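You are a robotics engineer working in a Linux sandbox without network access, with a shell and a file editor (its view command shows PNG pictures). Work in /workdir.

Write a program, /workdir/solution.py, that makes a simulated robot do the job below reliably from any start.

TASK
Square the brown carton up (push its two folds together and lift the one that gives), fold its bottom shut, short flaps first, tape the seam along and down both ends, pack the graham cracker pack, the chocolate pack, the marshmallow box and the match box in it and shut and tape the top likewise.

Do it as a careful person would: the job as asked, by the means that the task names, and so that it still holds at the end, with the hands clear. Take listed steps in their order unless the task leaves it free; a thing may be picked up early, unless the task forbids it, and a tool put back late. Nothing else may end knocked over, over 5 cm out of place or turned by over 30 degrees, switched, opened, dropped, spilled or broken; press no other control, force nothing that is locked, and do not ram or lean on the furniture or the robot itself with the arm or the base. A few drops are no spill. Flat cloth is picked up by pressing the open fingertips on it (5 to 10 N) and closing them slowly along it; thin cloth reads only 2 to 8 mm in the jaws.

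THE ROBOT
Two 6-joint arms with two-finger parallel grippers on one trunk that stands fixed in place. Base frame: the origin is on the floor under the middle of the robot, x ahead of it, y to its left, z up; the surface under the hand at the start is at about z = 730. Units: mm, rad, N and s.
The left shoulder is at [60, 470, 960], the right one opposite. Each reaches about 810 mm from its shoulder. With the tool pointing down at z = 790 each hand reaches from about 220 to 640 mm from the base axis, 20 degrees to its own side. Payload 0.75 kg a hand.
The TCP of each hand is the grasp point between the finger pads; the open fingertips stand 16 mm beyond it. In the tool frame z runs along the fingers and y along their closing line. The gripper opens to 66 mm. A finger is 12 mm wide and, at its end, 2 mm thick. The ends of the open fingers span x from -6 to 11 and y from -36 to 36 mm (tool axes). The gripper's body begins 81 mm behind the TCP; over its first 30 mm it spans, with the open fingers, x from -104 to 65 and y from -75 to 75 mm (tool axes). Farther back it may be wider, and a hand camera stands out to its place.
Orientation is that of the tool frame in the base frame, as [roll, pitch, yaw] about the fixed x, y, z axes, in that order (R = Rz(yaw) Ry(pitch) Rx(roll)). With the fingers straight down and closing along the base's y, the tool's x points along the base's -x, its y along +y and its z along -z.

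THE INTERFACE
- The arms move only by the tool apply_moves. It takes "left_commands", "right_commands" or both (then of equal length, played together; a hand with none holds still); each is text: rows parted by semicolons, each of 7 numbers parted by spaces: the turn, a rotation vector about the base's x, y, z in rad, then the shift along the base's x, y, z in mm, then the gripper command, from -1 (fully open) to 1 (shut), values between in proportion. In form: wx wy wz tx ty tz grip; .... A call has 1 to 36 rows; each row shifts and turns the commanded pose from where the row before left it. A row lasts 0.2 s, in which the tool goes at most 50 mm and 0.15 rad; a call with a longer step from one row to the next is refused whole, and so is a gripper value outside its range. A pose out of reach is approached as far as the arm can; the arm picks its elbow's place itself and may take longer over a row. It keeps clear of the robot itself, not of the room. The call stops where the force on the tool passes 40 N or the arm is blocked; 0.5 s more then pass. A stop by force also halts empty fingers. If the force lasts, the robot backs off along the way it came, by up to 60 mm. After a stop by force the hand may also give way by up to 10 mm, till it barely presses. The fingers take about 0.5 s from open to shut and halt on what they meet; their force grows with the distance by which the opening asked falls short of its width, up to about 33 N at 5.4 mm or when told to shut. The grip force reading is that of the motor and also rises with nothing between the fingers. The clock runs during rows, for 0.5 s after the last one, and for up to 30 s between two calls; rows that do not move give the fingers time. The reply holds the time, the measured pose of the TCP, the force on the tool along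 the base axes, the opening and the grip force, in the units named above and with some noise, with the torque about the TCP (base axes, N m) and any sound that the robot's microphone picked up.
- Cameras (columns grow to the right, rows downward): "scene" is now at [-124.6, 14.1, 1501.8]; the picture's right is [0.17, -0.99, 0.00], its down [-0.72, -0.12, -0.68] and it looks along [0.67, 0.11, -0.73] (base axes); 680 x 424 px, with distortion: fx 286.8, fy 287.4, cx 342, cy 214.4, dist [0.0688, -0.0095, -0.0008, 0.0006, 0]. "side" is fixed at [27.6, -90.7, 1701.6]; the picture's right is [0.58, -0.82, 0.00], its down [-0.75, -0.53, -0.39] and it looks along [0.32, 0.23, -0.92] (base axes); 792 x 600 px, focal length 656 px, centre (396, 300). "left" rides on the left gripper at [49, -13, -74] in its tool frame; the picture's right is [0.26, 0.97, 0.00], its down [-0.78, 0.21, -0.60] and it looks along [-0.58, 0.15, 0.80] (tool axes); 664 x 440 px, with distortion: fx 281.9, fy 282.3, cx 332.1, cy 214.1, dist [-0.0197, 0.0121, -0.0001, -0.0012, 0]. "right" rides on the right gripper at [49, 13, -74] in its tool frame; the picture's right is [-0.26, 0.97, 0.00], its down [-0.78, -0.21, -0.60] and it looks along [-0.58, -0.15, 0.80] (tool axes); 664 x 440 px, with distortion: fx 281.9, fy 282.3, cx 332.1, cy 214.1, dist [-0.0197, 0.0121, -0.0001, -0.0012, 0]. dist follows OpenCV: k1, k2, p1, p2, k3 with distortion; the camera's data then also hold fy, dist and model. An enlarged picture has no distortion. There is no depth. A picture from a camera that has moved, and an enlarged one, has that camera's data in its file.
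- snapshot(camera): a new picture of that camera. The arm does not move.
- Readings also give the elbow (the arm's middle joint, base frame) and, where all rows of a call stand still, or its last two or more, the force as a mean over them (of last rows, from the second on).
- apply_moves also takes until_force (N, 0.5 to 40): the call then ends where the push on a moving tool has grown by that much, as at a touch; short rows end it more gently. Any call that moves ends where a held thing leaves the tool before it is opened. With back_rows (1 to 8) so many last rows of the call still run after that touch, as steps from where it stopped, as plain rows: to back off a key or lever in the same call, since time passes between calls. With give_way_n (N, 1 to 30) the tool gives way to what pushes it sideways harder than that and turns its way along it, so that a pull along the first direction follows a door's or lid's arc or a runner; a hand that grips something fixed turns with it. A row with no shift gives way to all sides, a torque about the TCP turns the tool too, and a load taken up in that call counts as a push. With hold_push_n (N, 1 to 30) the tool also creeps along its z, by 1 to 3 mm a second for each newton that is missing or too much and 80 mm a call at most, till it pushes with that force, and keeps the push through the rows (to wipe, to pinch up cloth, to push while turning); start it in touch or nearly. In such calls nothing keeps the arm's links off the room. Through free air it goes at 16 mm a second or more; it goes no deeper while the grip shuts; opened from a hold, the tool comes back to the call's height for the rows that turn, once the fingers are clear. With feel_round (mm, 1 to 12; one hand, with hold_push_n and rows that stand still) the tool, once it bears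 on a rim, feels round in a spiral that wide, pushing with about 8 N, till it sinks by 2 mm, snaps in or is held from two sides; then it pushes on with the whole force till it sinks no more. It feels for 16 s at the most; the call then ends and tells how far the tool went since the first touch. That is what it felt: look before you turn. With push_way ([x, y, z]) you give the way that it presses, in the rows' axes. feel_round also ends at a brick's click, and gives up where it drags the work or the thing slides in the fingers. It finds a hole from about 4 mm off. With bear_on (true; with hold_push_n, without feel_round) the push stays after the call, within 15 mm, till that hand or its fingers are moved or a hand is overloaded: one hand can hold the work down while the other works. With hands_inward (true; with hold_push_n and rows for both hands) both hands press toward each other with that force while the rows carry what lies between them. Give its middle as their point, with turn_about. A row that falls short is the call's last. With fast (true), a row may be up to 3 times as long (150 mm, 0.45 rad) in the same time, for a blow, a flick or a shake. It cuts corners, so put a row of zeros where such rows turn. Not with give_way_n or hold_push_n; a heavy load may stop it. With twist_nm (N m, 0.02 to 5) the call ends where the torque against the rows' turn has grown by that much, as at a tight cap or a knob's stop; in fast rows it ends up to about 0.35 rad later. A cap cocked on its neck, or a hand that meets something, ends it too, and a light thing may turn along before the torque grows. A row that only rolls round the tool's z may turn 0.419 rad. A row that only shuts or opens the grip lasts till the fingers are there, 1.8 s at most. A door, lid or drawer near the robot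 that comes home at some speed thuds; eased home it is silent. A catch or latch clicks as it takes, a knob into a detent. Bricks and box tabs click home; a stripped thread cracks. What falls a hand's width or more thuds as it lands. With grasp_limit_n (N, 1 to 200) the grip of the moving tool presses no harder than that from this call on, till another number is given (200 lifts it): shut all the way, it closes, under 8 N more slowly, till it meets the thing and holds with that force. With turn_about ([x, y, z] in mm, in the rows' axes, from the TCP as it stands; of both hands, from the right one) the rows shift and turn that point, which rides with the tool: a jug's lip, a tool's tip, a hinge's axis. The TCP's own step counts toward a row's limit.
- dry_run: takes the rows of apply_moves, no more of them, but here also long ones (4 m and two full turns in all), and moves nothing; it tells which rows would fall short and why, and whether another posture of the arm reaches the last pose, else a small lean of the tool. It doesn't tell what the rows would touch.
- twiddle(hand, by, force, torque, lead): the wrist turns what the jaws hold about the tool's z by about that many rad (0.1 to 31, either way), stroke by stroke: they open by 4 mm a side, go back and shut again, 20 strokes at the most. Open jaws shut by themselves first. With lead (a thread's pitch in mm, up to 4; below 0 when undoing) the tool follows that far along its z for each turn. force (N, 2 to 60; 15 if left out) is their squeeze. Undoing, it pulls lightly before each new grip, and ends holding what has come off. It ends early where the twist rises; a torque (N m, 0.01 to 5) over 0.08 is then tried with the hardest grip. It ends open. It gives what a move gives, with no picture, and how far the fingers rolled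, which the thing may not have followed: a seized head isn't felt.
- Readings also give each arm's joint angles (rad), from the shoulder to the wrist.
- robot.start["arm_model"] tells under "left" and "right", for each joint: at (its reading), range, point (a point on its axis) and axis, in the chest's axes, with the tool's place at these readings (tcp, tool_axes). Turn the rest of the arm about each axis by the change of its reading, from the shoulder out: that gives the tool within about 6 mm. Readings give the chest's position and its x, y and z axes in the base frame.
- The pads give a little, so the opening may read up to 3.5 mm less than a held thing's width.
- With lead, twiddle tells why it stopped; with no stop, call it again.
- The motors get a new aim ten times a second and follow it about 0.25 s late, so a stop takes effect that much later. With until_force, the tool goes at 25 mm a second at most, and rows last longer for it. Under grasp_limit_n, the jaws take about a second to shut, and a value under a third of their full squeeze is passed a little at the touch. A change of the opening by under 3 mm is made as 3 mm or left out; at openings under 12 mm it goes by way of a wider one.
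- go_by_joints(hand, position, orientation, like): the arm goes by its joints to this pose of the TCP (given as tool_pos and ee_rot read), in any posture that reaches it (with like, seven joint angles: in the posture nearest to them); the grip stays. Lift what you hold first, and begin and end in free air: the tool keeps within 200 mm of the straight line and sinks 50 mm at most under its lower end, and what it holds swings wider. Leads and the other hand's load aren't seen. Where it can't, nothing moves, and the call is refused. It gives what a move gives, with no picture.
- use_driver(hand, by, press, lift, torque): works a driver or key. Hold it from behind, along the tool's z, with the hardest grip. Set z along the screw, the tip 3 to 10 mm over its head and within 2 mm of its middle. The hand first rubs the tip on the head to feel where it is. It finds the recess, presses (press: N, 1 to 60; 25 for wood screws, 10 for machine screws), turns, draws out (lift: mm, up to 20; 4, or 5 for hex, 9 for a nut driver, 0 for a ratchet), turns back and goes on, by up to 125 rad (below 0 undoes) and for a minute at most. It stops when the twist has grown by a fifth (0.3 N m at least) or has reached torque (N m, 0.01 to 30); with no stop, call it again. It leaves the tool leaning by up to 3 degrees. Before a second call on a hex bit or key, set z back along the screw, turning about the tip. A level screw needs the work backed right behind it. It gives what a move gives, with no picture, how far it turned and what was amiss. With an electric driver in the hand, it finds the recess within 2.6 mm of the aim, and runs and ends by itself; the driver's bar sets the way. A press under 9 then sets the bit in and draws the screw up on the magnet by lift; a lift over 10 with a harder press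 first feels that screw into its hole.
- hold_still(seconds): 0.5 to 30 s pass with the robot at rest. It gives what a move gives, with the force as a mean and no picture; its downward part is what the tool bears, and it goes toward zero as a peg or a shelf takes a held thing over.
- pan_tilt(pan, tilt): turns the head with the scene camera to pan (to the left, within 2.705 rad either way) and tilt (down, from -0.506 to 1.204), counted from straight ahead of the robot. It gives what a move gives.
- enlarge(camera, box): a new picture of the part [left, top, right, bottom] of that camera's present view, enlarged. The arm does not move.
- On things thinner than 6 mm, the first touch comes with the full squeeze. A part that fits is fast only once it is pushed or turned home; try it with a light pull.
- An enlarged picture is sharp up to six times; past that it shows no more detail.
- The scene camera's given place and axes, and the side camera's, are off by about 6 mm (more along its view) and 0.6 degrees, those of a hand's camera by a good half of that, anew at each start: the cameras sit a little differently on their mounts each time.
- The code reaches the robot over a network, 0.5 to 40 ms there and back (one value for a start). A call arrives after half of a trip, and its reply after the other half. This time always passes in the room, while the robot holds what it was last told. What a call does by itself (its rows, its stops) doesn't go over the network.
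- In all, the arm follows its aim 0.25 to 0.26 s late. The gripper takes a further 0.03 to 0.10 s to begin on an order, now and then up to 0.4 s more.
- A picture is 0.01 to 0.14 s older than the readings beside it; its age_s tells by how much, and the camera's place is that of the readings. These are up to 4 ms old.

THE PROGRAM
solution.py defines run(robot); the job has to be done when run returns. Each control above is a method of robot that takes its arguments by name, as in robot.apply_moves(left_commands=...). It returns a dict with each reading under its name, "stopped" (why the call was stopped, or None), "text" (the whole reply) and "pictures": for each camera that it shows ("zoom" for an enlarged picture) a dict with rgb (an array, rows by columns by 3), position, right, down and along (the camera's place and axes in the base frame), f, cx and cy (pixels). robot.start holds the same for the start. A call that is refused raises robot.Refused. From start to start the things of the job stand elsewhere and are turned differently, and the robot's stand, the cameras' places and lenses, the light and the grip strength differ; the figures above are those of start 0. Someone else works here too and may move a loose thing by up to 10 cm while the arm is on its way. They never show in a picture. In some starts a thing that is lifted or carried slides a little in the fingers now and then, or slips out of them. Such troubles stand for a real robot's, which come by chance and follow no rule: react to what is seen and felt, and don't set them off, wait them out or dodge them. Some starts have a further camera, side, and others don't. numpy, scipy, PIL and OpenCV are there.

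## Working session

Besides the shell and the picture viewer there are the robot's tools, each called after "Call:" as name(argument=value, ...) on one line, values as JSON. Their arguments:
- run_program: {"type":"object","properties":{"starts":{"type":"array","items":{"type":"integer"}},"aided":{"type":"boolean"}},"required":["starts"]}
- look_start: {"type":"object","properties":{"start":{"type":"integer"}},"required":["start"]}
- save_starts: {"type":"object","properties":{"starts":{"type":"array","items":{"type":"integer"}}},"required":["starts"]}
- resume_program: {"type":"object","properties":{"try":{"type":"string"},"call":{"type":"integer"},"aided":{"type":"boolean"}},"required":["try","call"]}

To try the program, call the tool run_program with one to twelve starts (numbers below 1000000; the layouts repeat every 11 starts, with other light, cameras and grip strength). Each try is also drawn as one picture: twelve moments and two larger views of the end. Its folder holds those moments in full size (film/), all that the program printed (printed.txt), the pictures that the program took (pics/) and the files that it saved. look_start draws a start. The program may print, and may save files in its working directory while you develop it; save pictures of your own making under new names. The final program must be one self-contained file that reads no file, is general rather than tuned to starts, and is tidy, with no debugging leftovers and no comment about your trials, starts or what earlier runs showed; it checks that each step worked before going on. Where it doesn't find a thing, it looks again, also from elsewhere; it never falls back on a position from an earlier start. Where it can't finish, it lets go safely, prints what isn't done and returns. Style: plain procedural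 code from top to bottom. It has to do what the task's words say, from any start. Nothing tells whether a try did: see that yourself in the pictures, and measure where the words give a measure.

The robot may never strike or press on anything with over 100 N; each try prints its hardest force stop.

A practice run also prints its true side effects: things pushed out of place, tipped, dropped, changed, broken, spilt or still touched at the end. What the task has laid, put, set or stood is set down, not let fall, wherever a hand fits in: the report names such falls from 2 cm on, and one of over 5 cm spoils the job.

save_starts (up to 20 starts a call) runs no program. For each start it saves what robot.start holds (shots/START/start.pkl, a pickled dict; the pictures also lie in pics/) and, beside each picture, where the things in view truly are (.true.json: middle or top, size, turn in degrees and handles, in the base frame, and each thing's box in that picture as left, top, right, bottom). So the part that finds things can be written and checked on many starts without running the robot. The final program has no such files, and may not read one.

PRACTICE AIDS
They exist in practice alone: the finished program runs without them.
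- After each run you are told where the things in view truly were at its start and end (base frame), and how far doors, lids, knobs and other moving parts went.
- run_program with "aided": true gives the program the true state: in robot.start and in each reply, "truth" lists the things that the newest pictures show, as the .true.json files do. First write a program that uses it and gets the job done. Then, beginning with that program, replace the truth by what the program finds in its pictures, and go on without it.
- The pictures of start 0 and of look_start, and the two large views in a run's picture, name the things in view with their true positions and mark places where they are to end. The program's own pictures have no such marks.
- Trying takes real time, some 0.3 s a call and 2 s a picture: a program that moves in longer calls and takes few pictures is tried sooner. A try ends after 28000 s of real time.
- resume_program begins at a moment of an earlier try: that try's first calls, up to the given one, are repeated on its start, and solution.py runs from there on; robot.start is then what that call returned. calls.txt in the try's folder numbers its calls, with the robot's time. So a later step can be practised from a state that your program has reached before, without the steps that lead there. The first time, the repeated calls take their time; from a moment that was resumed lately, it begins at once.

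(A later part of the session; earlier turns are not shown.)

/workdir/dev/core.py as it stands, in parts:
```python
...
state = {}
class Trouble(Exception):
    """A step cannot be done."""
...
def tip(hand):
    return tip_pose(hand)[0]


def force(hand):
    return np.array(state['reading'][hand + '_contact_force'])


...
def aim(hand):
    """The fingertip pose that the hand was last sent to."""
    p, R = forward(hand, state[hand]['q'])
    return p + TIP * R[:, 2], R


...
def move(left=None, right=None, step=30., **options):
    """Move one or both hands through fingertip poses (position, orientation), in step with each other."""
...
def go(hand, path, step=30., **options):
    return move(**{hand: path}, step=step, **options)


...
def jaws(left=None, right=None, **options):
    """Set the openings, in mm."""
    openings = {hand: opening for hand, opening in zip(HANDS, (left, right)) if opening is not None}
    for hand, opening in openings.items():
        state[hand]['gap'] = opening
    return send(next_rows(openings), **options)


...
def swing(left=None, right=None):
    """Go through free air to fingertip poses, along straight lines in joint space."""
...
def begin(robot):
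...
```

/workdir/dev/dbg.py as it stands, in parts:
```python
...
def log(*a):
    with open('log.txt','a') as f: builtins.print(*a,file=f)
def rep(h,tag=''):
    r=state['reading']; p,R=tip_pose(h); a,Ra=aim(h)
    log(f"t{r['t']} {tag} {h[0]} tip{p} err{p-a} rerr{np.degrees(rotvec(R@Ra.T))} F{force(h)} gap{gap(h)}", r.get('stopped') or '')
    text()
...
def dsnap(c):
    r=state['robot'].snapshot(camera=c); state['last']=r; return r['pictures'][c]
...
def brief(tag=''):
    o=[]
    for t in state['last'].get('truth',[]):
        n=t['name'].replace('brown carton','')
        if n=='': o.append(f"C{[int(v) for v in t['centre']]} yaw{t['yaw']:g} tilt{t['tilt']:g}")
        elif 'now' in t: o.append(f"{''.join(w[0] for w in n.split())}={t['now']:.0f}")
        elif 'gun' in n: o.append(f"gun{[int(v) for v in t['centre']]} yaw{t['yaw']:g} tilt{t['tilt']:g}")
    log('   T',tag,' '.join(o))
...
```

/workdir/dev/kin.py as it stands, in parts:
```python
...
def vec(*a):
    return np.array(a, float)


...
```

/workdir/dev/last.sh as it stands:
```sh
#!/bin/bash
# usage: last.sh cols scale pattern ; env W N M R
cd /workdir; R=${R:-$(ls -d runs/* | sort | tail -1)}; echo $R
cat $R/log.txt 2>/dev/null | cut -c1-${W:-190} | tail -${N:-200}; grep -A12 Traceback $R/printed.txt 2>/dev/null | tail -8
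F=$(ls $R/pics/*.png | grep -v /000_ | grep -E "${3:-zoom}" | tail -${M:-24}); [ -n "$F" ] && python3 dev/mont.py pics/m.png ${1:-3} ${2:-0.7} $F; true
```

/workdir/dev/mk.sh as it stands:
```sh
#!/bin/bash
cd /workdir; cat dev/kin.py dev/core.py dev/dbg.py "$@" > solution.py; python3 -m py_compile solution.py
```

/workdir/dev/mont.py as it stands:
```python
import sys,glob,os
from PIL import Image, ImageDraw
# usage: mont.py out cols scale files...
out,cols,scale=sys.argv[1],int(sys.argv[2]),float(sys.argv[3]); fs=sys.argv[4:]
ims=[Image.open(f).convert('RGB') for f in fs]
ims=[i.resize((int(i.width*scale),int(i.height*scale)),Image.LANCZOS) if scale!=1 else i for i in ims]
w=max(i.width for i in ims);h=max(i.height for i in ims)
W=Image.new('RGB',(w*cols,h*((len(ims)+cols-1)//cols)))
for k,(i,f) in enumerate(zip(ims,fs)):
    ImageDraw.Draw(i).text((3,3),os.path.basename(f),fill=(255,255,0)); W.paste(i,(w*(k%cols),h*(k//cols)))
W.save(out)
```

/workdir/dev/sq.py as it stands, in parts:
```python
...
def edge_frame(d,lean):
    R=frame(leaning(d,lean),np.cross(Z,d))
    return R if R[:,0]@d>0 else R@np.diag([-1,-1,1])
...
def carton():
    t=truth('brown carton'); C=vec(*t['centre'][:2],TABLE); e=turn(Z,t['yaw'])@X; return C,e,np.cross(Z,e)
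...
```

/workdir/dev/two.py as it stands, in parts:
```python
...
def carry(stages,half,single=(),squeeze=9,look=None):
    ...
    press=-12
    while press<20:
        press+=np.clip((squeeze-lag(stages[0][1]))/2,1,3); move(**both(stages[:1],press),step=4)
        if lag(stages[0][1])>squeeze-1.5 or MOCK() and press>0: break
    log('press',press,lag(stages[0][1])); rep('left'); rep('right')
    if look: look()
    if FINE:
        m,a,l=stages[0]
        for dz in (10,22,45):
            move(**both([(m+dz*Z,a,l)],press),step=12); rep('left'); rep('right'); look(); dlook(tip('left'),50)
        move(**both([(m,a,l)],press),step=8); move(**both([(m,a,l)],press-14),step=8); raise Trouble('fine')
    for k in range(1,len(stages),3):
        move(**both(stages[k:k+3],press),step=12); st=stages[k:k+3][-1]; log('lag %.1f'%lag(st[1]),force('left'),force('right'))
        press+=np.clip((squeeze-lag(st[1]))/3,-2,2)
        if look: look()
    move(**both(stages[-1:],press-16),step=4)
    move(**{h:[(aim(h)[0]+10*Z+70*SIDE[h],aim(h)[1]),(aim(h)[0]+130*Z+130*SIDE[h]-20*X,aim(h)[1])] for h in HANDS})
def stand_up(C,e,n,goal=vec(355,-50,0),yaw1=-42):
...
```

Call:
resume_program(try="029_start10", call=51, aided=true)

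```text
start 10: the program ran to its end; ended at 108 s after 50 calls; force stops 0; side effects: none; picture: runs/031_start10/film.png
truly, at the start (base frame, mm): brown carton middle [460.0, 10.0, 732.0], turned -90.0 degrees; graham cracker pack middle [320.0, 268.0, 750.0], turned 77.0 degrees; brown carton inside top [415.0, 10.0, 813.0], turned -90.0 degrees; chocolate pack middle [426.0, 298.0, 743.0], turned 97.0 degrees; marshmallow box middle [516.0, 245.0, 751.0], turned -89.0 degrees; match box middle [670.0, 260.0, 743.0], turned 36.0 degrees; brown carton front bottom flap middle [369.0, 10.0, 732.0], turned to 0.0 degrees (shut 90.0, open 0.0); brown carton left bottom flap middle [373.0, 45.0, 738.0], turned to 0.0 degrees (shut 90.0, open 0.0); brown carton back bottom flap middle [369.0, -150.0, 741.0], turned to 0.0 degrees (shut 90.0, open 0.0); brown carton left wall middle [460.0, 45.0, 738.0], turned to 2.0 degrees (shut 90.0, open 0.0); brown carton back wall middle [460.0, -150.0, 741.0], turned to 178.0 degrees (shut 90.0, open 0.0); brown carton right bottom flap middle [373.0, -185.0, 735.0], turned to -0.0 degrees (shut 90.0, open 0.0); brown carton left top flap middle [547.0, 45.0, 738.0], turned to 0.0 degrees (shut 90.0, open 0.0); brown carton front top flap middle [551.0, 10.0, 732.0], turned to 0.0 degrees (shut 90.0, open 0.0); brown carton back top flap middle [551.0, -150.0, 741.0], turned to 0.0 degrees (shut 90.0, open 0.0)
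truly, at the end (base frame, mm): brown carton middle [404.0, -30.0, 732.0], turned -85.0 degrees; graham cracker pack middle [320.0, 268.0, 750.0], turned 77.0 degrees; chocolate pack middle [426.0, 298.0, 743.0], turned 97.0 degrees; marshmallow box middle [516.0, 245.0, 751.0], turned -89.0 degrees; match box middle [670.0, 260.0, 743.0], turned 36.0 degrees; brown carton right wall middle [416.0, -171.0, 809.0], turned to 72.1 degrees (shut 90.0, open 0.0); brown carton right bottom flap middle [328.0, -178.0, 809.0], turned to 0.0 degrees (shut 90.0, open 0.0); brown carton back wall middle [408.0, -79.0, 888.0], turned to 107.9 degrees (shut 90.0, open 0.0); brown carton right top flap middle [503.0, -164.0, 809.0], turned to 0.0 degrees (shut 90.0, open 0.0); brown carton left wall middle [397.0, 62.0, 810.0], turned to 72.1 degrees (shut 90.0, open 0.0); brown carton back bottom flap middle [317.0, -86.0, 888.0], turned to 0.0 degrees (shut 90.0, open 0.0); brown carton left bottom flap middle [310.0, 55.0, 810.0], turned to 0.0 degrees (shut 90.0, open 0.0); brown carton back top flap middle [499.0, -71.0, 888.0], turned to 0.0 degrees (shut 90.0, open 0.0); brown carton left top flap middle [484.0, 69.0, 810.0], turned to 0.0 degrees (shut 90.0, open 0.0); red tape gun middle [474.0, -416.0, 759.0], turned 10.0 degrees; brown carton front bottom flap middle [313.0, -37.0, 732.0], turned to 0.0 degrees (shut 90.0, open 0.0)
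truly, parts that move: brown carton front bottom flap turns from 90 (shut) to 0 (open) degrees: 0 at the start, 0 to 0 on the way, 0 at the end; brown carton left bottom flap turns from 90 (shut) to 0 (open) degrees: 0 at the start, 0 to 0 on the way, 0 at the end; brown carton back bottom flap turns from 90 (shut) to 0 (open) degrees: 0 at the start, 0 to 0 on the way, 0 at the end; brown carton left wall turns from 90 (shut) to 0 (open) degrees: 2 at the start, 2 to 91.9 on the way, 72.1 at the end; brown carton back wall turns from 90 (shut) to 0 (open) degrees: 178 at the start, 88.2 to 178 on the way, 107.9 at the end; brown carton right bottom flap turns from 90 (shut) to 0 (open) degrees: -0 at the start, -0 to -0 on the way, 0 at the end; brown carton left top flap turns from 90 (shut) to 0 (open) degrees: 0 at the start, 0 to 0 on the way, 0 at the end; brown carton front top flap turns from 90 (shut) to 0 (open) degrees: 0 at the start, 0 to 0.3 on the way, 0.3 at the end
```

```bash
cd /workdir && M=14 W=110 dev/last.sh 4 0.55 'zoom' | uniq
```

```text
runs/031_start10
==== 1 9
left (np.float64(2.7073632953493143), 1)
right (np.float64(2.2139966045799664), 1)
press -5.016417110959937 9.112058382989066
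t78.1  l tip[388.8 105.8 833.3] err[ 3.4  4.2 -1.7] rerr[0.1 0.1 0.4] F[-4.  10.5  2.6] gap0.0 
t78.1  r tip[ 412.6 -144.6  836.3] err[ 6.1 -4.7  1.3] rerr[ 0.3  0.1 -1.1] F[-3.7 -9.4  5.7] gap65.9 
   T  C[398, -24, 732] yaw-84 tilt0 rw=91 lw=91 lbf=0 rbf=0 rtf=0 ltf=0 bw=89 bbf=0 btf=0 fbf=0 ftf=0
t78.9  l tip[386.4 105.6 841.2] err[ 1.   4.  -3.8] rerr[0.2 0.3 0.6] F[ 4.   5.3 -4.4] gap0.0 
t78.9  r tip[ 410.8 -144.8  842.8] err[ 4.3 -4.9 -2.2] rerr[-0.   0.2 -1.1] F[ 4.3 -5.7 -4.2] gap65.9 
   T  C[397, -25, 735] yaw-84 tilt2 rw=90 lw=90 lbf=0 rbf=0 rtf=0 ltf=0 bw=90 bbf=0 btf=0 fbf=0 ftf=0
   T  C[397, -24, 735] yaw-84 tilt2 rw=90 lw=90 lbf=0 rbf=0 rtf=0 ltf=0 bw=90 bbf=0 btf=0 fbf=0 ftf=0
t79.6  l tip[386.3 105.3 852.7] err[ 1.   3.7 -4.3] rerr[0.3 0.3 0.3] F[ 3.1  5.2 -4.2] gap0.0 
t79.6  r tip[ 411.  -144.5  855.7] err[ 4.5 -4.6 -1.3] rerr[ 0.1  0.2 -1.1] F[ 4.9 -6.6 -4.5] gap65.9 
   T  C[397, -24, 741] yaw-84 tilt5 rw=87 lw=87 rbf=0 lbf=0 rtf=0 ltf=0 bw=93 bbf=0 btf=0 fbf=0 ftf=0
t80.6  l tip[386.3 104.4 877.1] err[ 0.9  2.8 -2.9] rerr[0.2 0.3 0.4] F[ 3.4  4.1 -3.2] gap0.0 
t80.6  r tip[ 409.8 -142.5  880.5] err[ 3.3 -2.6  0.5] rerr[ 0.2  0.1 -0.9] F[ 4.7 -4.3 -2.7] gap65.9 
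   T  C[397, -23, 754] yaw-84 tilt11 rw=80 lw=80 rbf=0 lbf=0 rtf=0 ltf=0 bw=100 bbf=0 btf=0 fbf=0
fine
==== 0 16
left (np.float64(2.3746145192790746), 1)
right (np.float64(2.2036045998575737), 1)
press -3.0 15.35807303469019
t101.2  l tip[389.4 101.8 829.4] err[ 4.8  7.9 -5.6] rerr[0.7 0.  0.8] F[-5.8 19.5  2.1] gap0.0 
t101.2  r tip[ 415.5 -149.1  835.8] err[ 6.1 -7.4  0.8] rerr[-0.1 -0.4 -1. ] F[ -3.7 -18.    6.5] gap65.9 
   T  C[405, -29, 732] yaw-85 tilt0 rw=92 lw=92 lbf=0 rbf=0 rtf=0 ltf=0 bw=88 bbf=0 fbf=0 btf=0 ftf=0
t102.0  l tip[388.  101.7 836.3] err[ 3.4  7.7 -8.7] rerr[1.  0.6 0.8] F[ 2.8 13.8 -5.4] gap0.0 
t102.0  r tip[ 415.9 -149.   842.6] err[ 6.6 -7.3 -2.4] rerr[-0.6  0.2 -1.4] F[  5.9 -13.4  -4.5] gap65.9 
   T  C[405, -30, 736] yaw-85 tilt2 rw=91 lw=91 lbf=0 rbf=0 rtf=0 ltf=0 bw=89 bbf=0 fbf=0 btf=0 ftf=0
   T  C[405, -30, 736] yaw-85 tilt2 rw=91 lw=91 lbf=0 rbf=0 ltf=0 bw=89 bbf=0 fbf=0 btf=0 ftf=0 gun[474, -416,
t102.8  l tip[387.8 101.2 848.9] err[ 3.2  7.2 -8.1] rerr[0.9 0.4 0.6] F[ 2.9 11.9 -4.1] gap0.0 
t102.8  r tip[ 416.3 -148.8  856.9] err[ 6.9 -7.1 -0.1] rerr[-0.3 -0.4 -1.2] F[  5.3 -12.2  -4.1] gap65.9 
   T  C[406, -30, 742] yaw-84 tilt5 rw=87 lw=87 lbf=0 rbf=0 rtf=0 ltf=0 bw=93 bbf=0 btf=0 fbf=0 ftf=0
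   T  C[406, -30, 742] yaw-84 tilt5 rw=87 lw=87 lbf=0 rbf=0 ltf=0 bw=93 bbf=0 btf=0 fbf=0 ftf=0 gun[474, -416,
t103.8  l tip[387.4  99.2 874.7] err[ 2.8  5.3 -5.3] rerr[0.5 0.3 0.3] F[ 2.8  8.8 -3.8] gap0.0 
t103.8  r tip[ 415.4 -147.4  882. ] err[ 6.  -5.7  2. ] rerr[-0.  -0.2 -0.8] F[ 5.5 -8.7 -2.8] gap65.9 
   T  C[405, -28, 755] yaw-84 tilt12 rw=80 lw=80 rbf=0 lbf=0 rtf=0 ltf=0 bw=100 bbf=0 btf=0 fbf=0
   T  C[405, -28, 755] yaw-84 tilt12 rw=80 lw=80 rbf=0 lbf=0 ltf=0 bw=100 bbf=0 btf=0 fbf=0 ftf=0
fine
```

View /workdir/pics/m.png

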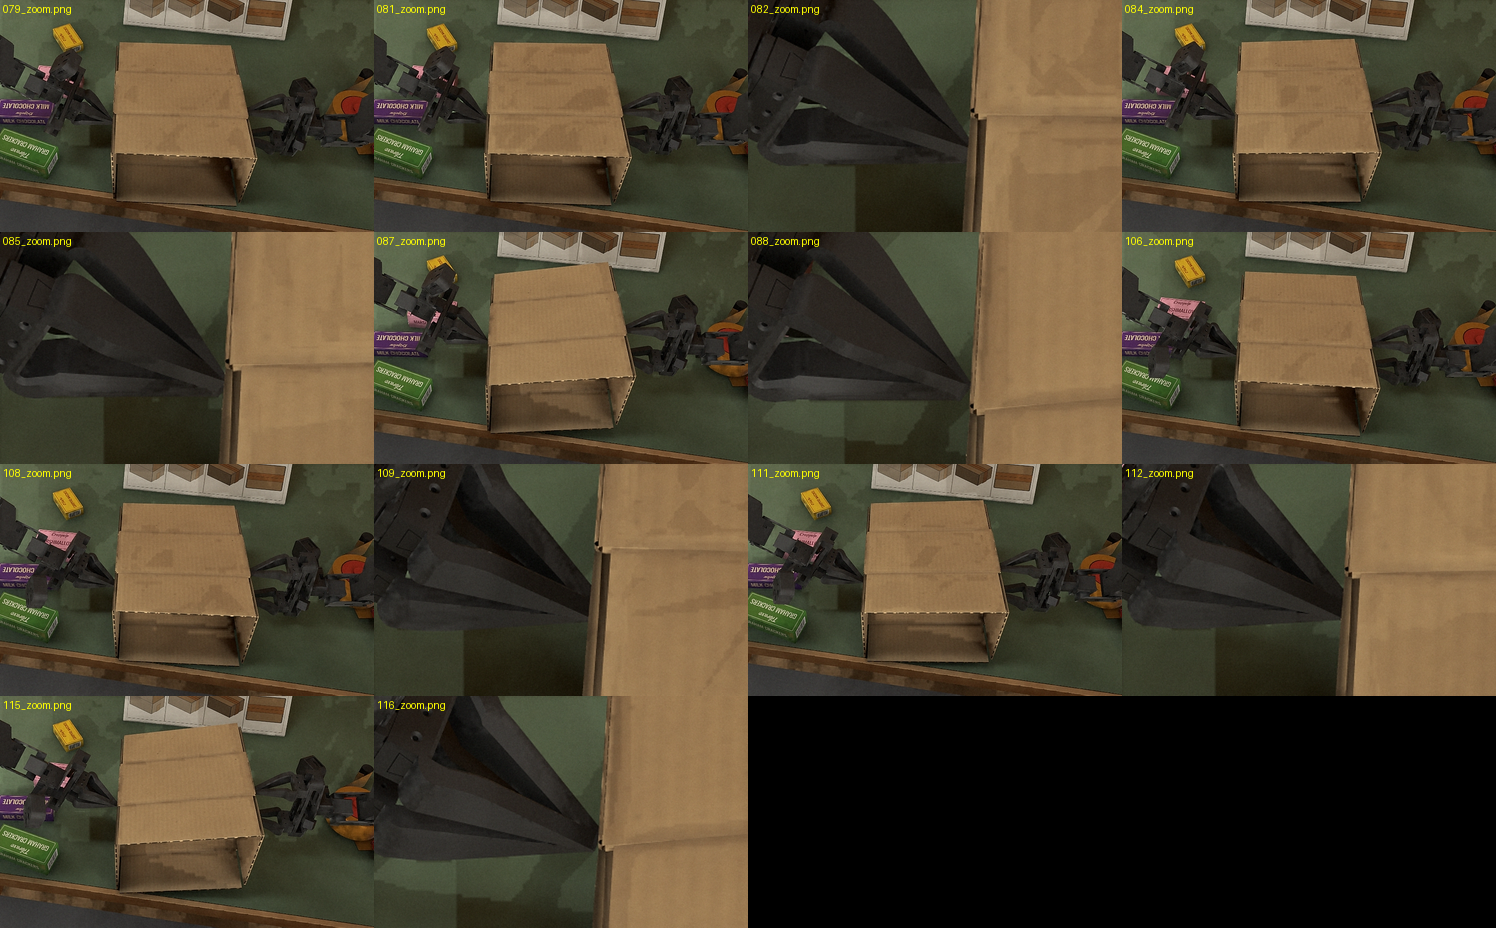

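```bash
cd /workdir && cat > dev/e11.py <<'E'
def slide(R,p,opening,tag):
    state['left']['gap']=opening
    swing(left=(p+120*Z,R)); go('left',(p+30*Z,R))
    out=[]
    for dz in (30,6,-6):
        go('left',(p+dz*Z,R),step=6); F=[]; E=[]
        for dy in (-25,25,-25):
            go('left',(p+dz*Z+dy*Y,R),step=8); F.append(force('left')); E.append(tip('left')-aim('left')[0])
        log(tag,dz,'dF',(F[2]-F[1])/2,'F',(F[2]+F[1])/2,'dE',(E[2]-E[1])/2,'E',(E[2]+E[1])/2)
    go('left',(p+120*Z,R)); dsnap('scene'); brief()
def run(robot):
    begin(robot); jaws(0,0); R=edge_frame(Y,5)
    swing(right=(vec(400,-150,860),R)); go('right',(vec(400,-150,765),R)); go('right',(vec(400,-150,722),R),step=5); rep('right')
    slide(edge_frame(-Y,0),vec(380,50,730),0,'shut vertical')
    slide(edge_frame(-Y,20),vec(380,50,730),0,'shut lean20')
    slide(edge_frame(-Y,0),vec(380,50,730),66,'open vertical')
    slide(edge_frame(-Y,0),vec(540,50,730)*0+vec(240,120,721),0,'table')
E
dev/mk.sh dev/sq.py dev/e11.py; python3 -W ignore dev/mock.py 10; sed -n 9,13p runs/029_start10/calls.txt
```

```text
mock ok 64 calls 103.6 s
9 13.5 s apply_moves
10 13.6 s enlarge
11 14.7 s apply_moves
12 18.4 s apply_moves
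13 19.8 s apply_moves
```

Call:
resume_program(try="029_start10", call=10, aided=true)

```text
start 10: the program ran to its end; ended at 115 s after 70 calls; force stops 1, the hardest at 40 N; side effects: campfire box back is still touched; picture: runs/032_start10/film.png
truly, at the start (base frame, mm): brown carton middle [460.0, 10.0, 732.0], turned -90.0 degrees; graham cracker pack middle [320.0, 268.0, 750.0], turned 77.0 degrees; brown carton inside top [415.0, 10.0, 813.0], turned -90.0 degrees; chocolate pack middle [426.0, 298.0, 743.0], turned 97.0 degrees; marshmallow box middle [516.0, 245.0, 751.0], turned -89.0 degrees; match box middle [670.0, 260.0, 743.0], turned 36.0 degrees; brown carton front bottom flap middle [369.0, 10.0, 732.0], turned to 0.0 degrees (shut 90.0, open 0.0); brown carton left bottom flap middle [373.0, 45.0, 738.0], turned to 0.0 degrees (shut 90.0, open 0.0); brown carton back bottom flap middle [369.0, -150.0, 741.0], turned to 0.0 degrees (shut 90.0, open 0.0); brown carton left wall middle [460.0, 45.0, 738.0], turned to 2.0 degrees (shut 90.0, open 0.0); brown carton back wall middle [460.0, -150.0, 741.0], turned to 178.0 degrees (shut 90.0, open 0.0); brown carton right bottom flap middle [373.0, -185.0, 735.0], turned to -0.0 degrees (shut 90.0, open 0.0); brown carton left top flap middle [547.0, 45.0, 738.0], turned to 0.0 degrees (shut 90.0, open 0.0); brown carton front top flap middle [551.0, 10.0, 732.0], turned to 0.0 degrees (shut 90.0, open 0.0); brown carton back top flap middle [551.0, -150.0, 741.0], turned to 0.0 degrees (shut 90.0, open 0.0)
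truly, at the end (base frame, mm): brown carton middle [407.0, -31.0, 732.0], turned -82.0 degrees; graham cracker pack middle [320.0, 268.0, 750.0], turned 77.0 degrees; brown carton inside top [363.0, -37.0, 813.0], turned -82.0 degrees; chocolate pack middle [426.0, 298.0, 743.0], turned 97.0 degrees; marshmallow box middle [516.0, 245.0, 751.0], turned -89.0 degrees; match box middle [670.0, 260.0, 743.0], turned 36.0 degrees; brown carton back wall middle [430.0, -189.0, 741.0], turned to 178.0 degrees (shut 90.0, open 0.0); brown carton back bottom flap middle [339.0, -202.0, 741.0], turned to 0.0 degrees (shut 90.0, open 0.0); brown carton back top flap middle [520.0, -176.0, 741.0], turned to 0.0 degrees (shut 90.0, open 0.0); brown carton right bottom flap middle [348.0, -236.0, 735.0], turned to 0.0 degrees (shut 90.0, open 0.0); brown carton front bottom flap middle [317.0, -43.0, 732.0], turned to 0.1 degrees (shut 90.0, open 0.0); brown carton left wall middle [402.0, 4.0, 738.0], turned to 2.0 degrees (shut 90.0, open 0.0); brown carton front top flap middle [498.0, -18.0, 732.0], turned to 0.0 degrees (shut 90.0, open 0.0); brown carton left bottom flap middle [316.0, -8.0, 738.0], turned to 0.1 degrees (shut 90.0, open 0.0); brown carton left top flap middle [489.0, 17.0, 738.0], turned to 0.0 degrees (shut 90.0, open 0.0); red tape gun middle [474.0, -416.0, 759.0], turned 10.0 degrees
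truly, parts that move: brown carton front bottom flap turns from 90 (shut) to 0 (open) degrees: 0 at the start, 0 to 0.1 on the way, 0.1 at the end; brown carton left bottom flap turns from 90 (shut) to 0 (open) degrees: 0 at the start, 0 to 0.3 on the way, 0.1 at the end; brown carton back bottom flap turns from 90 (shut) to 0 (open) degrees: 0 at the start, 0 to 0 on the way, 0 at the end; brown carton left wall turns from 90 (shut) to 0 (open) degrees: 2 at the start, 2 to 2 on the way, 2 at the end; brown carton back wall turns from 90 (shut) to 0 (open) degrees: 178 at the start, 178 to 178 on the way, 178 at the end; brown carton right bottom flap turns from 90 (shut) to 0 (open) degrees: -0 at the start, -0 to -0 on the way, 0 at the end; brown carton left top flap turns from 90 (shut) to 0 (open) degrees: 0 at the start, 0 to 0 on the way, 0 at the end; brown carton front top flap turns from 90 (shut) to 0 (open) degrees: 0 at the start, 0 to 0 on the way, 0 at the end
```

```bash
cd /workdir && M=1 W=130 dev/last.sh 4 0.55 'zoom' | uniq
```

```text
runs/032_start10
t21.0  r tip[ 406.1 -142.7  742.3] err[ 6.1  7.3 20.3] rerr[ 1.2 -1.2  0.1] F[-10.8 -10.7  26.5] gap0.0 
shut vertical 30 dF [-4.8  5.9  1.4] F [ 0.   0.1 -0.8] dE [-0.1  0.2  1.1] E [1.3 0.2 0.5]
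shut vertical 6 dF [-4.   9.3  3.4] F [-0.   1.6  4.5] dE [ 2.8  4.6 -0.7] E [ 3.6 -1.2  7.1]
shut vertical -6 dF [-4.2 14.8  7.6] F [-0.6  4.5 14.1] dE [6.1 9.4 0.2] E [ 9.2 -2.5 17.5]
   T  C[403, 3, 736] yaw-85 tilt2 bw=178 bbf=0 btf=0 rbf=0 lw=2 lbf=-0 fbf=0 ltf=-0 ftf=0 gun[474, -416, 759] yaw10 tilt0
shut lean20 30 dF [-4.5  4.7  1.8] F [-0.1  0.4 -0.9] dE [-0.5 -0.4  0.6] E [-0.6 -0.2 -0.5]
shut lean20 6 dF [-3.9 10.9  6.2] F [-0.1  4.   8.8] dE [5.  5.9 0.6] E [ 5.1 -1.3 10.5]
shut lean20 -6 dF [-4.8 14.   8.6] F [-1.4  6.3 16.2] dE [6.2 8.5 0.3] E [10.1 -5.7 22.4]
   T  C[404, 2, 736] yaw-84 tilt2 bw=178 bbf=0 btf=0 rbf=0 lw=2 lbf=-0 fbf=0 ltf=-0 ftf=0 gun[474, -416, 759] yaw10 tilt0
open vertical 30 dF [-4.1  6.1  2.1] F [ 0.8 -0.1 -1.2] dE [ 0.1 -0.   1.2] E [-0.9  2.3 -1.1]
open vertical 6 dF [-4.2  9.6  4.2] F [-0.2  2.3  5.2] dE [4.3 4.6 0.9] E [4.  0.7 7.5]
open vertical -6 dF [-4.2  8.2  3. ] F [-0.1  1.7  4.2] dE [0.8 3.2 0.1] E [ 5.6 -6.9 19.6]
   T  C[407, -31, 732] yaw-82 tilt0 bw=178 bbf=0 btf=0 rbf=0 fbf=0 lw=2 ftf=0 lbf=0 ltf=-0 gun[474, -416, 759] yaw10 tilt0
table 30 dF [-1.8  4.2  2. ] F [ 0.6 -0.2 -0.5] dE [-0.  -0.4  0.6] E [ 3.7 -5.3 13.9]
table 6 dF [-1.9  5.2  1.6] F [0.2 0.4 0.8] dE [0.4 0.1 0.4] E [  3.3 -15.   22.8]
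table -6 dF [-2.4  6.3  3.9] F [-0.6  0.4  2.9] dE [-0.  22.  -0.1] E [ 8.2 30.1 34.9]
   T  C[407, -31, 732] yaw-82 tilt0 bw=178 bbf=0 btf=0 rbf=0 fbf=0 lw=2 ftf=0 lbf=0 ltf=0 gun[474, -416, 759] yaw10 tilt0
```

```bash
cd /workdir && python3 - <<'E'
s=open('dev/two.py').read()
a=s.index("        for dz in (10,22,45):"); b=s.index("raise Trouble('fine')")
s=s[:a]+"""        B=both(stages[:1],press)
        for dl,dr in ((20*Z,0),(40*Z,0),(40*Z,20*Z),(40*Z,40*Z),(60*Z,60*Z),(0,0),(25*X,25*X),(0,0)):
            move(left=(B['left'][0][0]+dl,B['left'][0][1]),right=(B['right'][0][0]+dr,B['right'][0][1]),step=6); rep('left'); rep('right'); dsnap('scene'); brief()
        """+s[b:]
open('dev/two.py','w').write(s)
E
cat > dev/e10.py <<'E'
FINE=True; SINGLE=0; SQ=16
def run(robot):
    begin(robot); dsnap('scene'); C,e,n=carton()
    try: stand_up(C,e,n)
    except Trouble as t: log(t)
E
dev/mk.sh dev/sq.py dev/two.py dev/e10.py; python3 -W ignore dev/mock.py 10
```

```text
mock ok 16 calls 25.4 s
```

Call:
resume_program(try="029_start10", call=51, aided=true)

```text
start 10: the program ran to its end; ended at 89 s after 32 calls; force stops 0; side effects: campfire box right is still touched; campfire box left is still touched; picture: runs/033_start10/film.png
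truly, at the start (base frame, mm): brown carton middle [460.0, 10.0, 732.0], turned -90.0 degrees; graham cracker pack middle [320.0, 268.0, 750.0], turned 77.0 degrees; brown carton inside top [415.0, 10.0, 813.0], turned -90.0 degrees; chocolate pack middle [426.0, 298.0, 743.0], turned 97.0 degrees; marshmallow box middle [516.0, 245.0, 751.0], turned -89.0 degrees; match box middle [670.0, 260.0, 743.0], turned 36.0 degrees; brown carton front bottom flap middle [369.0, 10.0, 732.0], turned to 0.0 degrees (shut 90.0, open 0.0); brown carton left bottom flap middle [373.0, 45.0, 738.0], turned to 0.0 degrees (shut 90.0, open 0.0); brown carton back bottom flap middle [369.0, -150.0, 741.0], turned to 0.0 degrees (shut 90.0, open 0.0); brown carton left wall middle [460.0, 45.0, 738.0], turned to 2.0 degrees (shut 90.0, open 0.0); brown carton back wall middle [460.0, -150.0, 741.0], turned to 178.0 degrees (shut 90.0, open 0.0); brown carton right bottom flap middle [373.0, -185.0, 735.0], turned to -0.0 degrees (shut 90.0, open 0.0); brown carton left top flap middle [547.0, 45.0, 738.0], turned to 0.0 degrees (shut 90.0, open 0.0); brown carton front top flap middle [551.0, 10.0, 732.0], turned to 0.0 degrees (shut 90.0, open 0.0); brown carton back top flap middle [551.0, -150.0, 741.0], turned to 0.0 degrees (shut 90.0, open 0.0)
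truly, at the end (base frame, mm): brown carton middle [390.0, 81.0, 756.0], turned -86.0 degrees; graham cracker pack middle [320.0, 268.0, 750.0], turned 77.0 degrees; brown carton inside top [345.0, 96.0, 836.0], turned -86.0 degrees; chocolate pack middle [426.0, 298.0, 743.0], turned 97.0 degrees; marshmallow box middle [517.0, 256.0, 751.0], turned -89.0 degrees; match box middle [670.0, 260.0, 743.0], turned 36.0 degrees; brown carton right wall middle [401.0, -93.0, 832.0], turned to 28.3 degrees (shut 90.0, open 0.0); brown carton left wall middle [387.0, 134.0, 787.0], turned to 28.3 degrees (shut 90.0, open 0.0); brown carton left bottom flap middle [300.0, 129.0, 787.0], turned to 0.0 degrees (shut 90.0, open 0.0); brown carton right bottom flap middle [314.0, -98.0, 832.0], turned to 0.0 degrees (shut 90.0, open 0.0); brown carton front bottom flap middle [299.0, 76.0, 756.0], turned to 0.0 degrees (shut 90.0, open 0.0); brown carton right top flap middle [489.0, -87.0, 832.0], turned to 0.0 degrees (shut 90.0, open 0.0); brown carton back wall middle [398.0, -39.0, 863.0], turned to 151.7 degrees (shut 90.0, open 0.0); brown carton left top flap middle [474.0, 140.0, 787.0], turned to 0.1 degrees (shut 90.0, open 0.0); brown carton back bottom flap middle [307.0, -45.0, 863.0], turned to 0.0 degrees (shut 90.0, open 0.0); brown carton front top flap middle [481.0, 87.0, 756.0], turned to 0.0 degrees (shut 90.0, open 0.0)
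truly, parts that move: brown carton front bottom flap turns from 90 (shut) to 0 (open) degrees: 0 at the start, 0 to 0 on the way, 0 at the end; brown carton left bottom flap turns from 90 (shut) to 0 (open) degrees: 0 at the start, 0 to 0 on the way, 0 at the end; brown carton back bottom flap turns from 90 (shut) to 0 (open) degrees: 0 at the start, 0 to 0 on the way, 0 at the end; brown carton left wall turns from 90 (shut) to 0 (open) degrees: 2 at the start, 2 to 91.3 on the way, 28.3 at the end; brown carton back wall turns from 90 (shut) to 0 (open) degrees: 178 at the start, 88.7 to 178 on the way, 151.7 at the end; brown carton right bottom flap turns from 90 (shut) to 0 (open) degrees: -0 at the start, -0 to -0 on the way, 0 at the end; brown carton left top flap turns from 90 (shut) to 0 (open) degrees: 0 at the start, 0 to 0.1 on the way, 0.1 at the end; brown carton front top flap turns from 90 (shut) to 0 (open) degrees: 0 at the start, 0 to 0 on the way, 0 at the end
```

```bash
cd /workdir && M=1 W=100 dev/last.sh 4 0.55 'zoom' | uniq | sed 's/ [lrbf][bt]f=-*0//g'
```

```text
runs/033_start10
left (np.float64(2.374081417970449), 1)
right (np.float64(2.2139966045799664), 1)
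press -3.0 15.244908670713707
t76.8  l tip[390.  106.3 829.3] err[ 4.3  8.3 -5.7] rerr[0.5 0.6 1. ] F[-4.3 19.6  2.5] gap0.0 
t76.8  r tip[ 411.3 -144.8  835.3] err[ 5.  -7.   0.3] rerr[ 0.5 -0.1 -0.7] F[ -4.9 -19.6   8.9] gap
   T  C[400, -24, 732] yaw-85 tilt0 rw=91 lw=91 bw=89 ftf=
t78.2  l tip[389.1 106.5 846.4] err[ 3.4  8.5 -8.6] rerr[1.1 1.  0.8] F[ 2.3 16.6 -5.1] gap0.0 
t78.2  r tip[ 411.8 -144.7  835.3] err[ 5.5 -6.9  0.3] rerr[ 0.5 -0.1 -0.8] F[ -4.7 -19.2   9.1] gap
   T  C[401, -24, 732] yaw-86 tilt0 rw=91 lw=91 bw=89 ftf=
t79.5  l tip[388.  106.8 867.2] err[ 2.3  8.7 -7.8] rerr[1.  0.9 0.8] F[ 2.1 15.  -3.6] gap0.0 
t79.5  r tip[ 412.3 -144.6  835.3] err[ 6.  -6.8  0.3] rerr[ 0.5 -0.  -0.9] F[ -4.  -18.    7.7] gap
   T  C[402, -24, 732] yaw-86 tilt0 rw=91 lw=91 bw=89 ftf=
t80.9  l tip[387.7 106.6 867.5] err[ 2.   8.5 -7.5] rerr[1.  0.9 0.7] F[ 1.9 14.2 -3.8] gap0.0 
t80.9  r tip[ 412.2 -144.6  851.9] err[ 5.9 -6.8 -3.1] rerr[-0.1  0.2 -1.2] F[  4.7 -12.8  -3.3] gap
   T  C[402, -24, 740] yaw-86 tilt4 rw=87 lw=87 bw=93 ftf=
t82.2  l tip[386.2 104.7 868.6] err[ 0.5  6.6 -6.4] rerr[0.9 0.8 0.4] F[ 2.3 11.1 -4. ] gap0.0 
t82.2  r tip[ 412.  -143.6  875. ] err[ 5.7 -5.8  0. ] rerr[ 0.1  0.1 -0.9] F[  5.1 -10.7  -3.1] gap
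   T  C[402, -22, 751] yaw-85 tilt10 rw=80 lw=80 bw=100
t83.6  l tip[385.3 101.  892.2] err[-0.4  3.  -2.8] rerr[0.3 0.4 0.2] F[-0.8  8.1 -4.4] gap0.0 
t83.6  r tip[ 410.5 -142.1  895.5] err[ 4.2 -4.3  0.5] rerr[ 0.1  0.  -0.5] F[ 6.1 -7.9 -0.9] gap65.
   T  C[401, -20, 762] yaw-86 tilt15 rw=74 lw=74 bw=106
t86.2  l tip[386.   93.  840.3] err[ 0.3 -5.   5.3] rerr[-0.7 -0.4 -0.5] F[-2.5  2.3  4.3] gap0.0 
t86.2  r tip[ 406.  -136.4  834.1] err[-0.3  1.4 -0.9] rerr[-0.1  0.2  0.3] F[-3.5 -2.9  1.9] gap65.
   T  C[392, 81, 755] yaw-87 tilt12 rw=29 lw=29 bw=151
t87.7  l tip[410.8  94.5 838.2] err[ 0.1 -3.5  3.2] rerr[-0.7 -0.3 -0.3] F[-4.7  1.2  3.2] gap0.0 
t87.7  r tip[ 431.2 -137.9  832.1] err[-0.2 -0.1 -2.9] rerr[-0.3  0.1  0.5] F[-4.2 -1.5  2.6] gap65.
   T  C[413, 81, 755] yaw-86 tilt12 rw=28 lw=28 bw=152
t89.2  l tip[386.6  96.  837.3] err[ 0.9 -2.   2.3] rerr[-0.5 -0.3  0.1] F[ 5.2 -1.1 -2.4] gap0.0 
t89.2  r tip[ 406.4 -136.5  834.6] err[ 0.1  1.3 -0.4] rerr[-0.1 -0.3  0.3] F[ 4.7  0.2 -5.3] gap65.
   T  C[390, 81, 756] yaw-86 tilt12 rw=28 lw=28 bw=152
fine
```

```bash
cd /workdir && ls dev runs | head -100
```

```text
dev:
core.py
dbg.py
e1.py
e10.py
e11.py
e2.py
e3.py
e4.py
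e5.py
e6.py
e7.py
e8.py
e9.py
fit1.py
fit2.py
geo.py
gn.py
kin.py
last.sh
lay.py
lib0.py
mk.sh
mock.py
mont.py
sq.py
two.py

runs:
002_start0
003_start0
004_start0
005_start0
006_start0
007_start0
008_start0
009_start0
010_start9
011_start9
012_start0
012_start5
012_start8
013_start10
014_start10
015_start10
016_start10
017_start10
018_start10
019_start10
020_start10
021_start10
022_start10
023_start10
024_start10
025_start10
026_start10
027_start10
028_start10
029_start10
030_start10
031_start10
032_start10
033_start10
```

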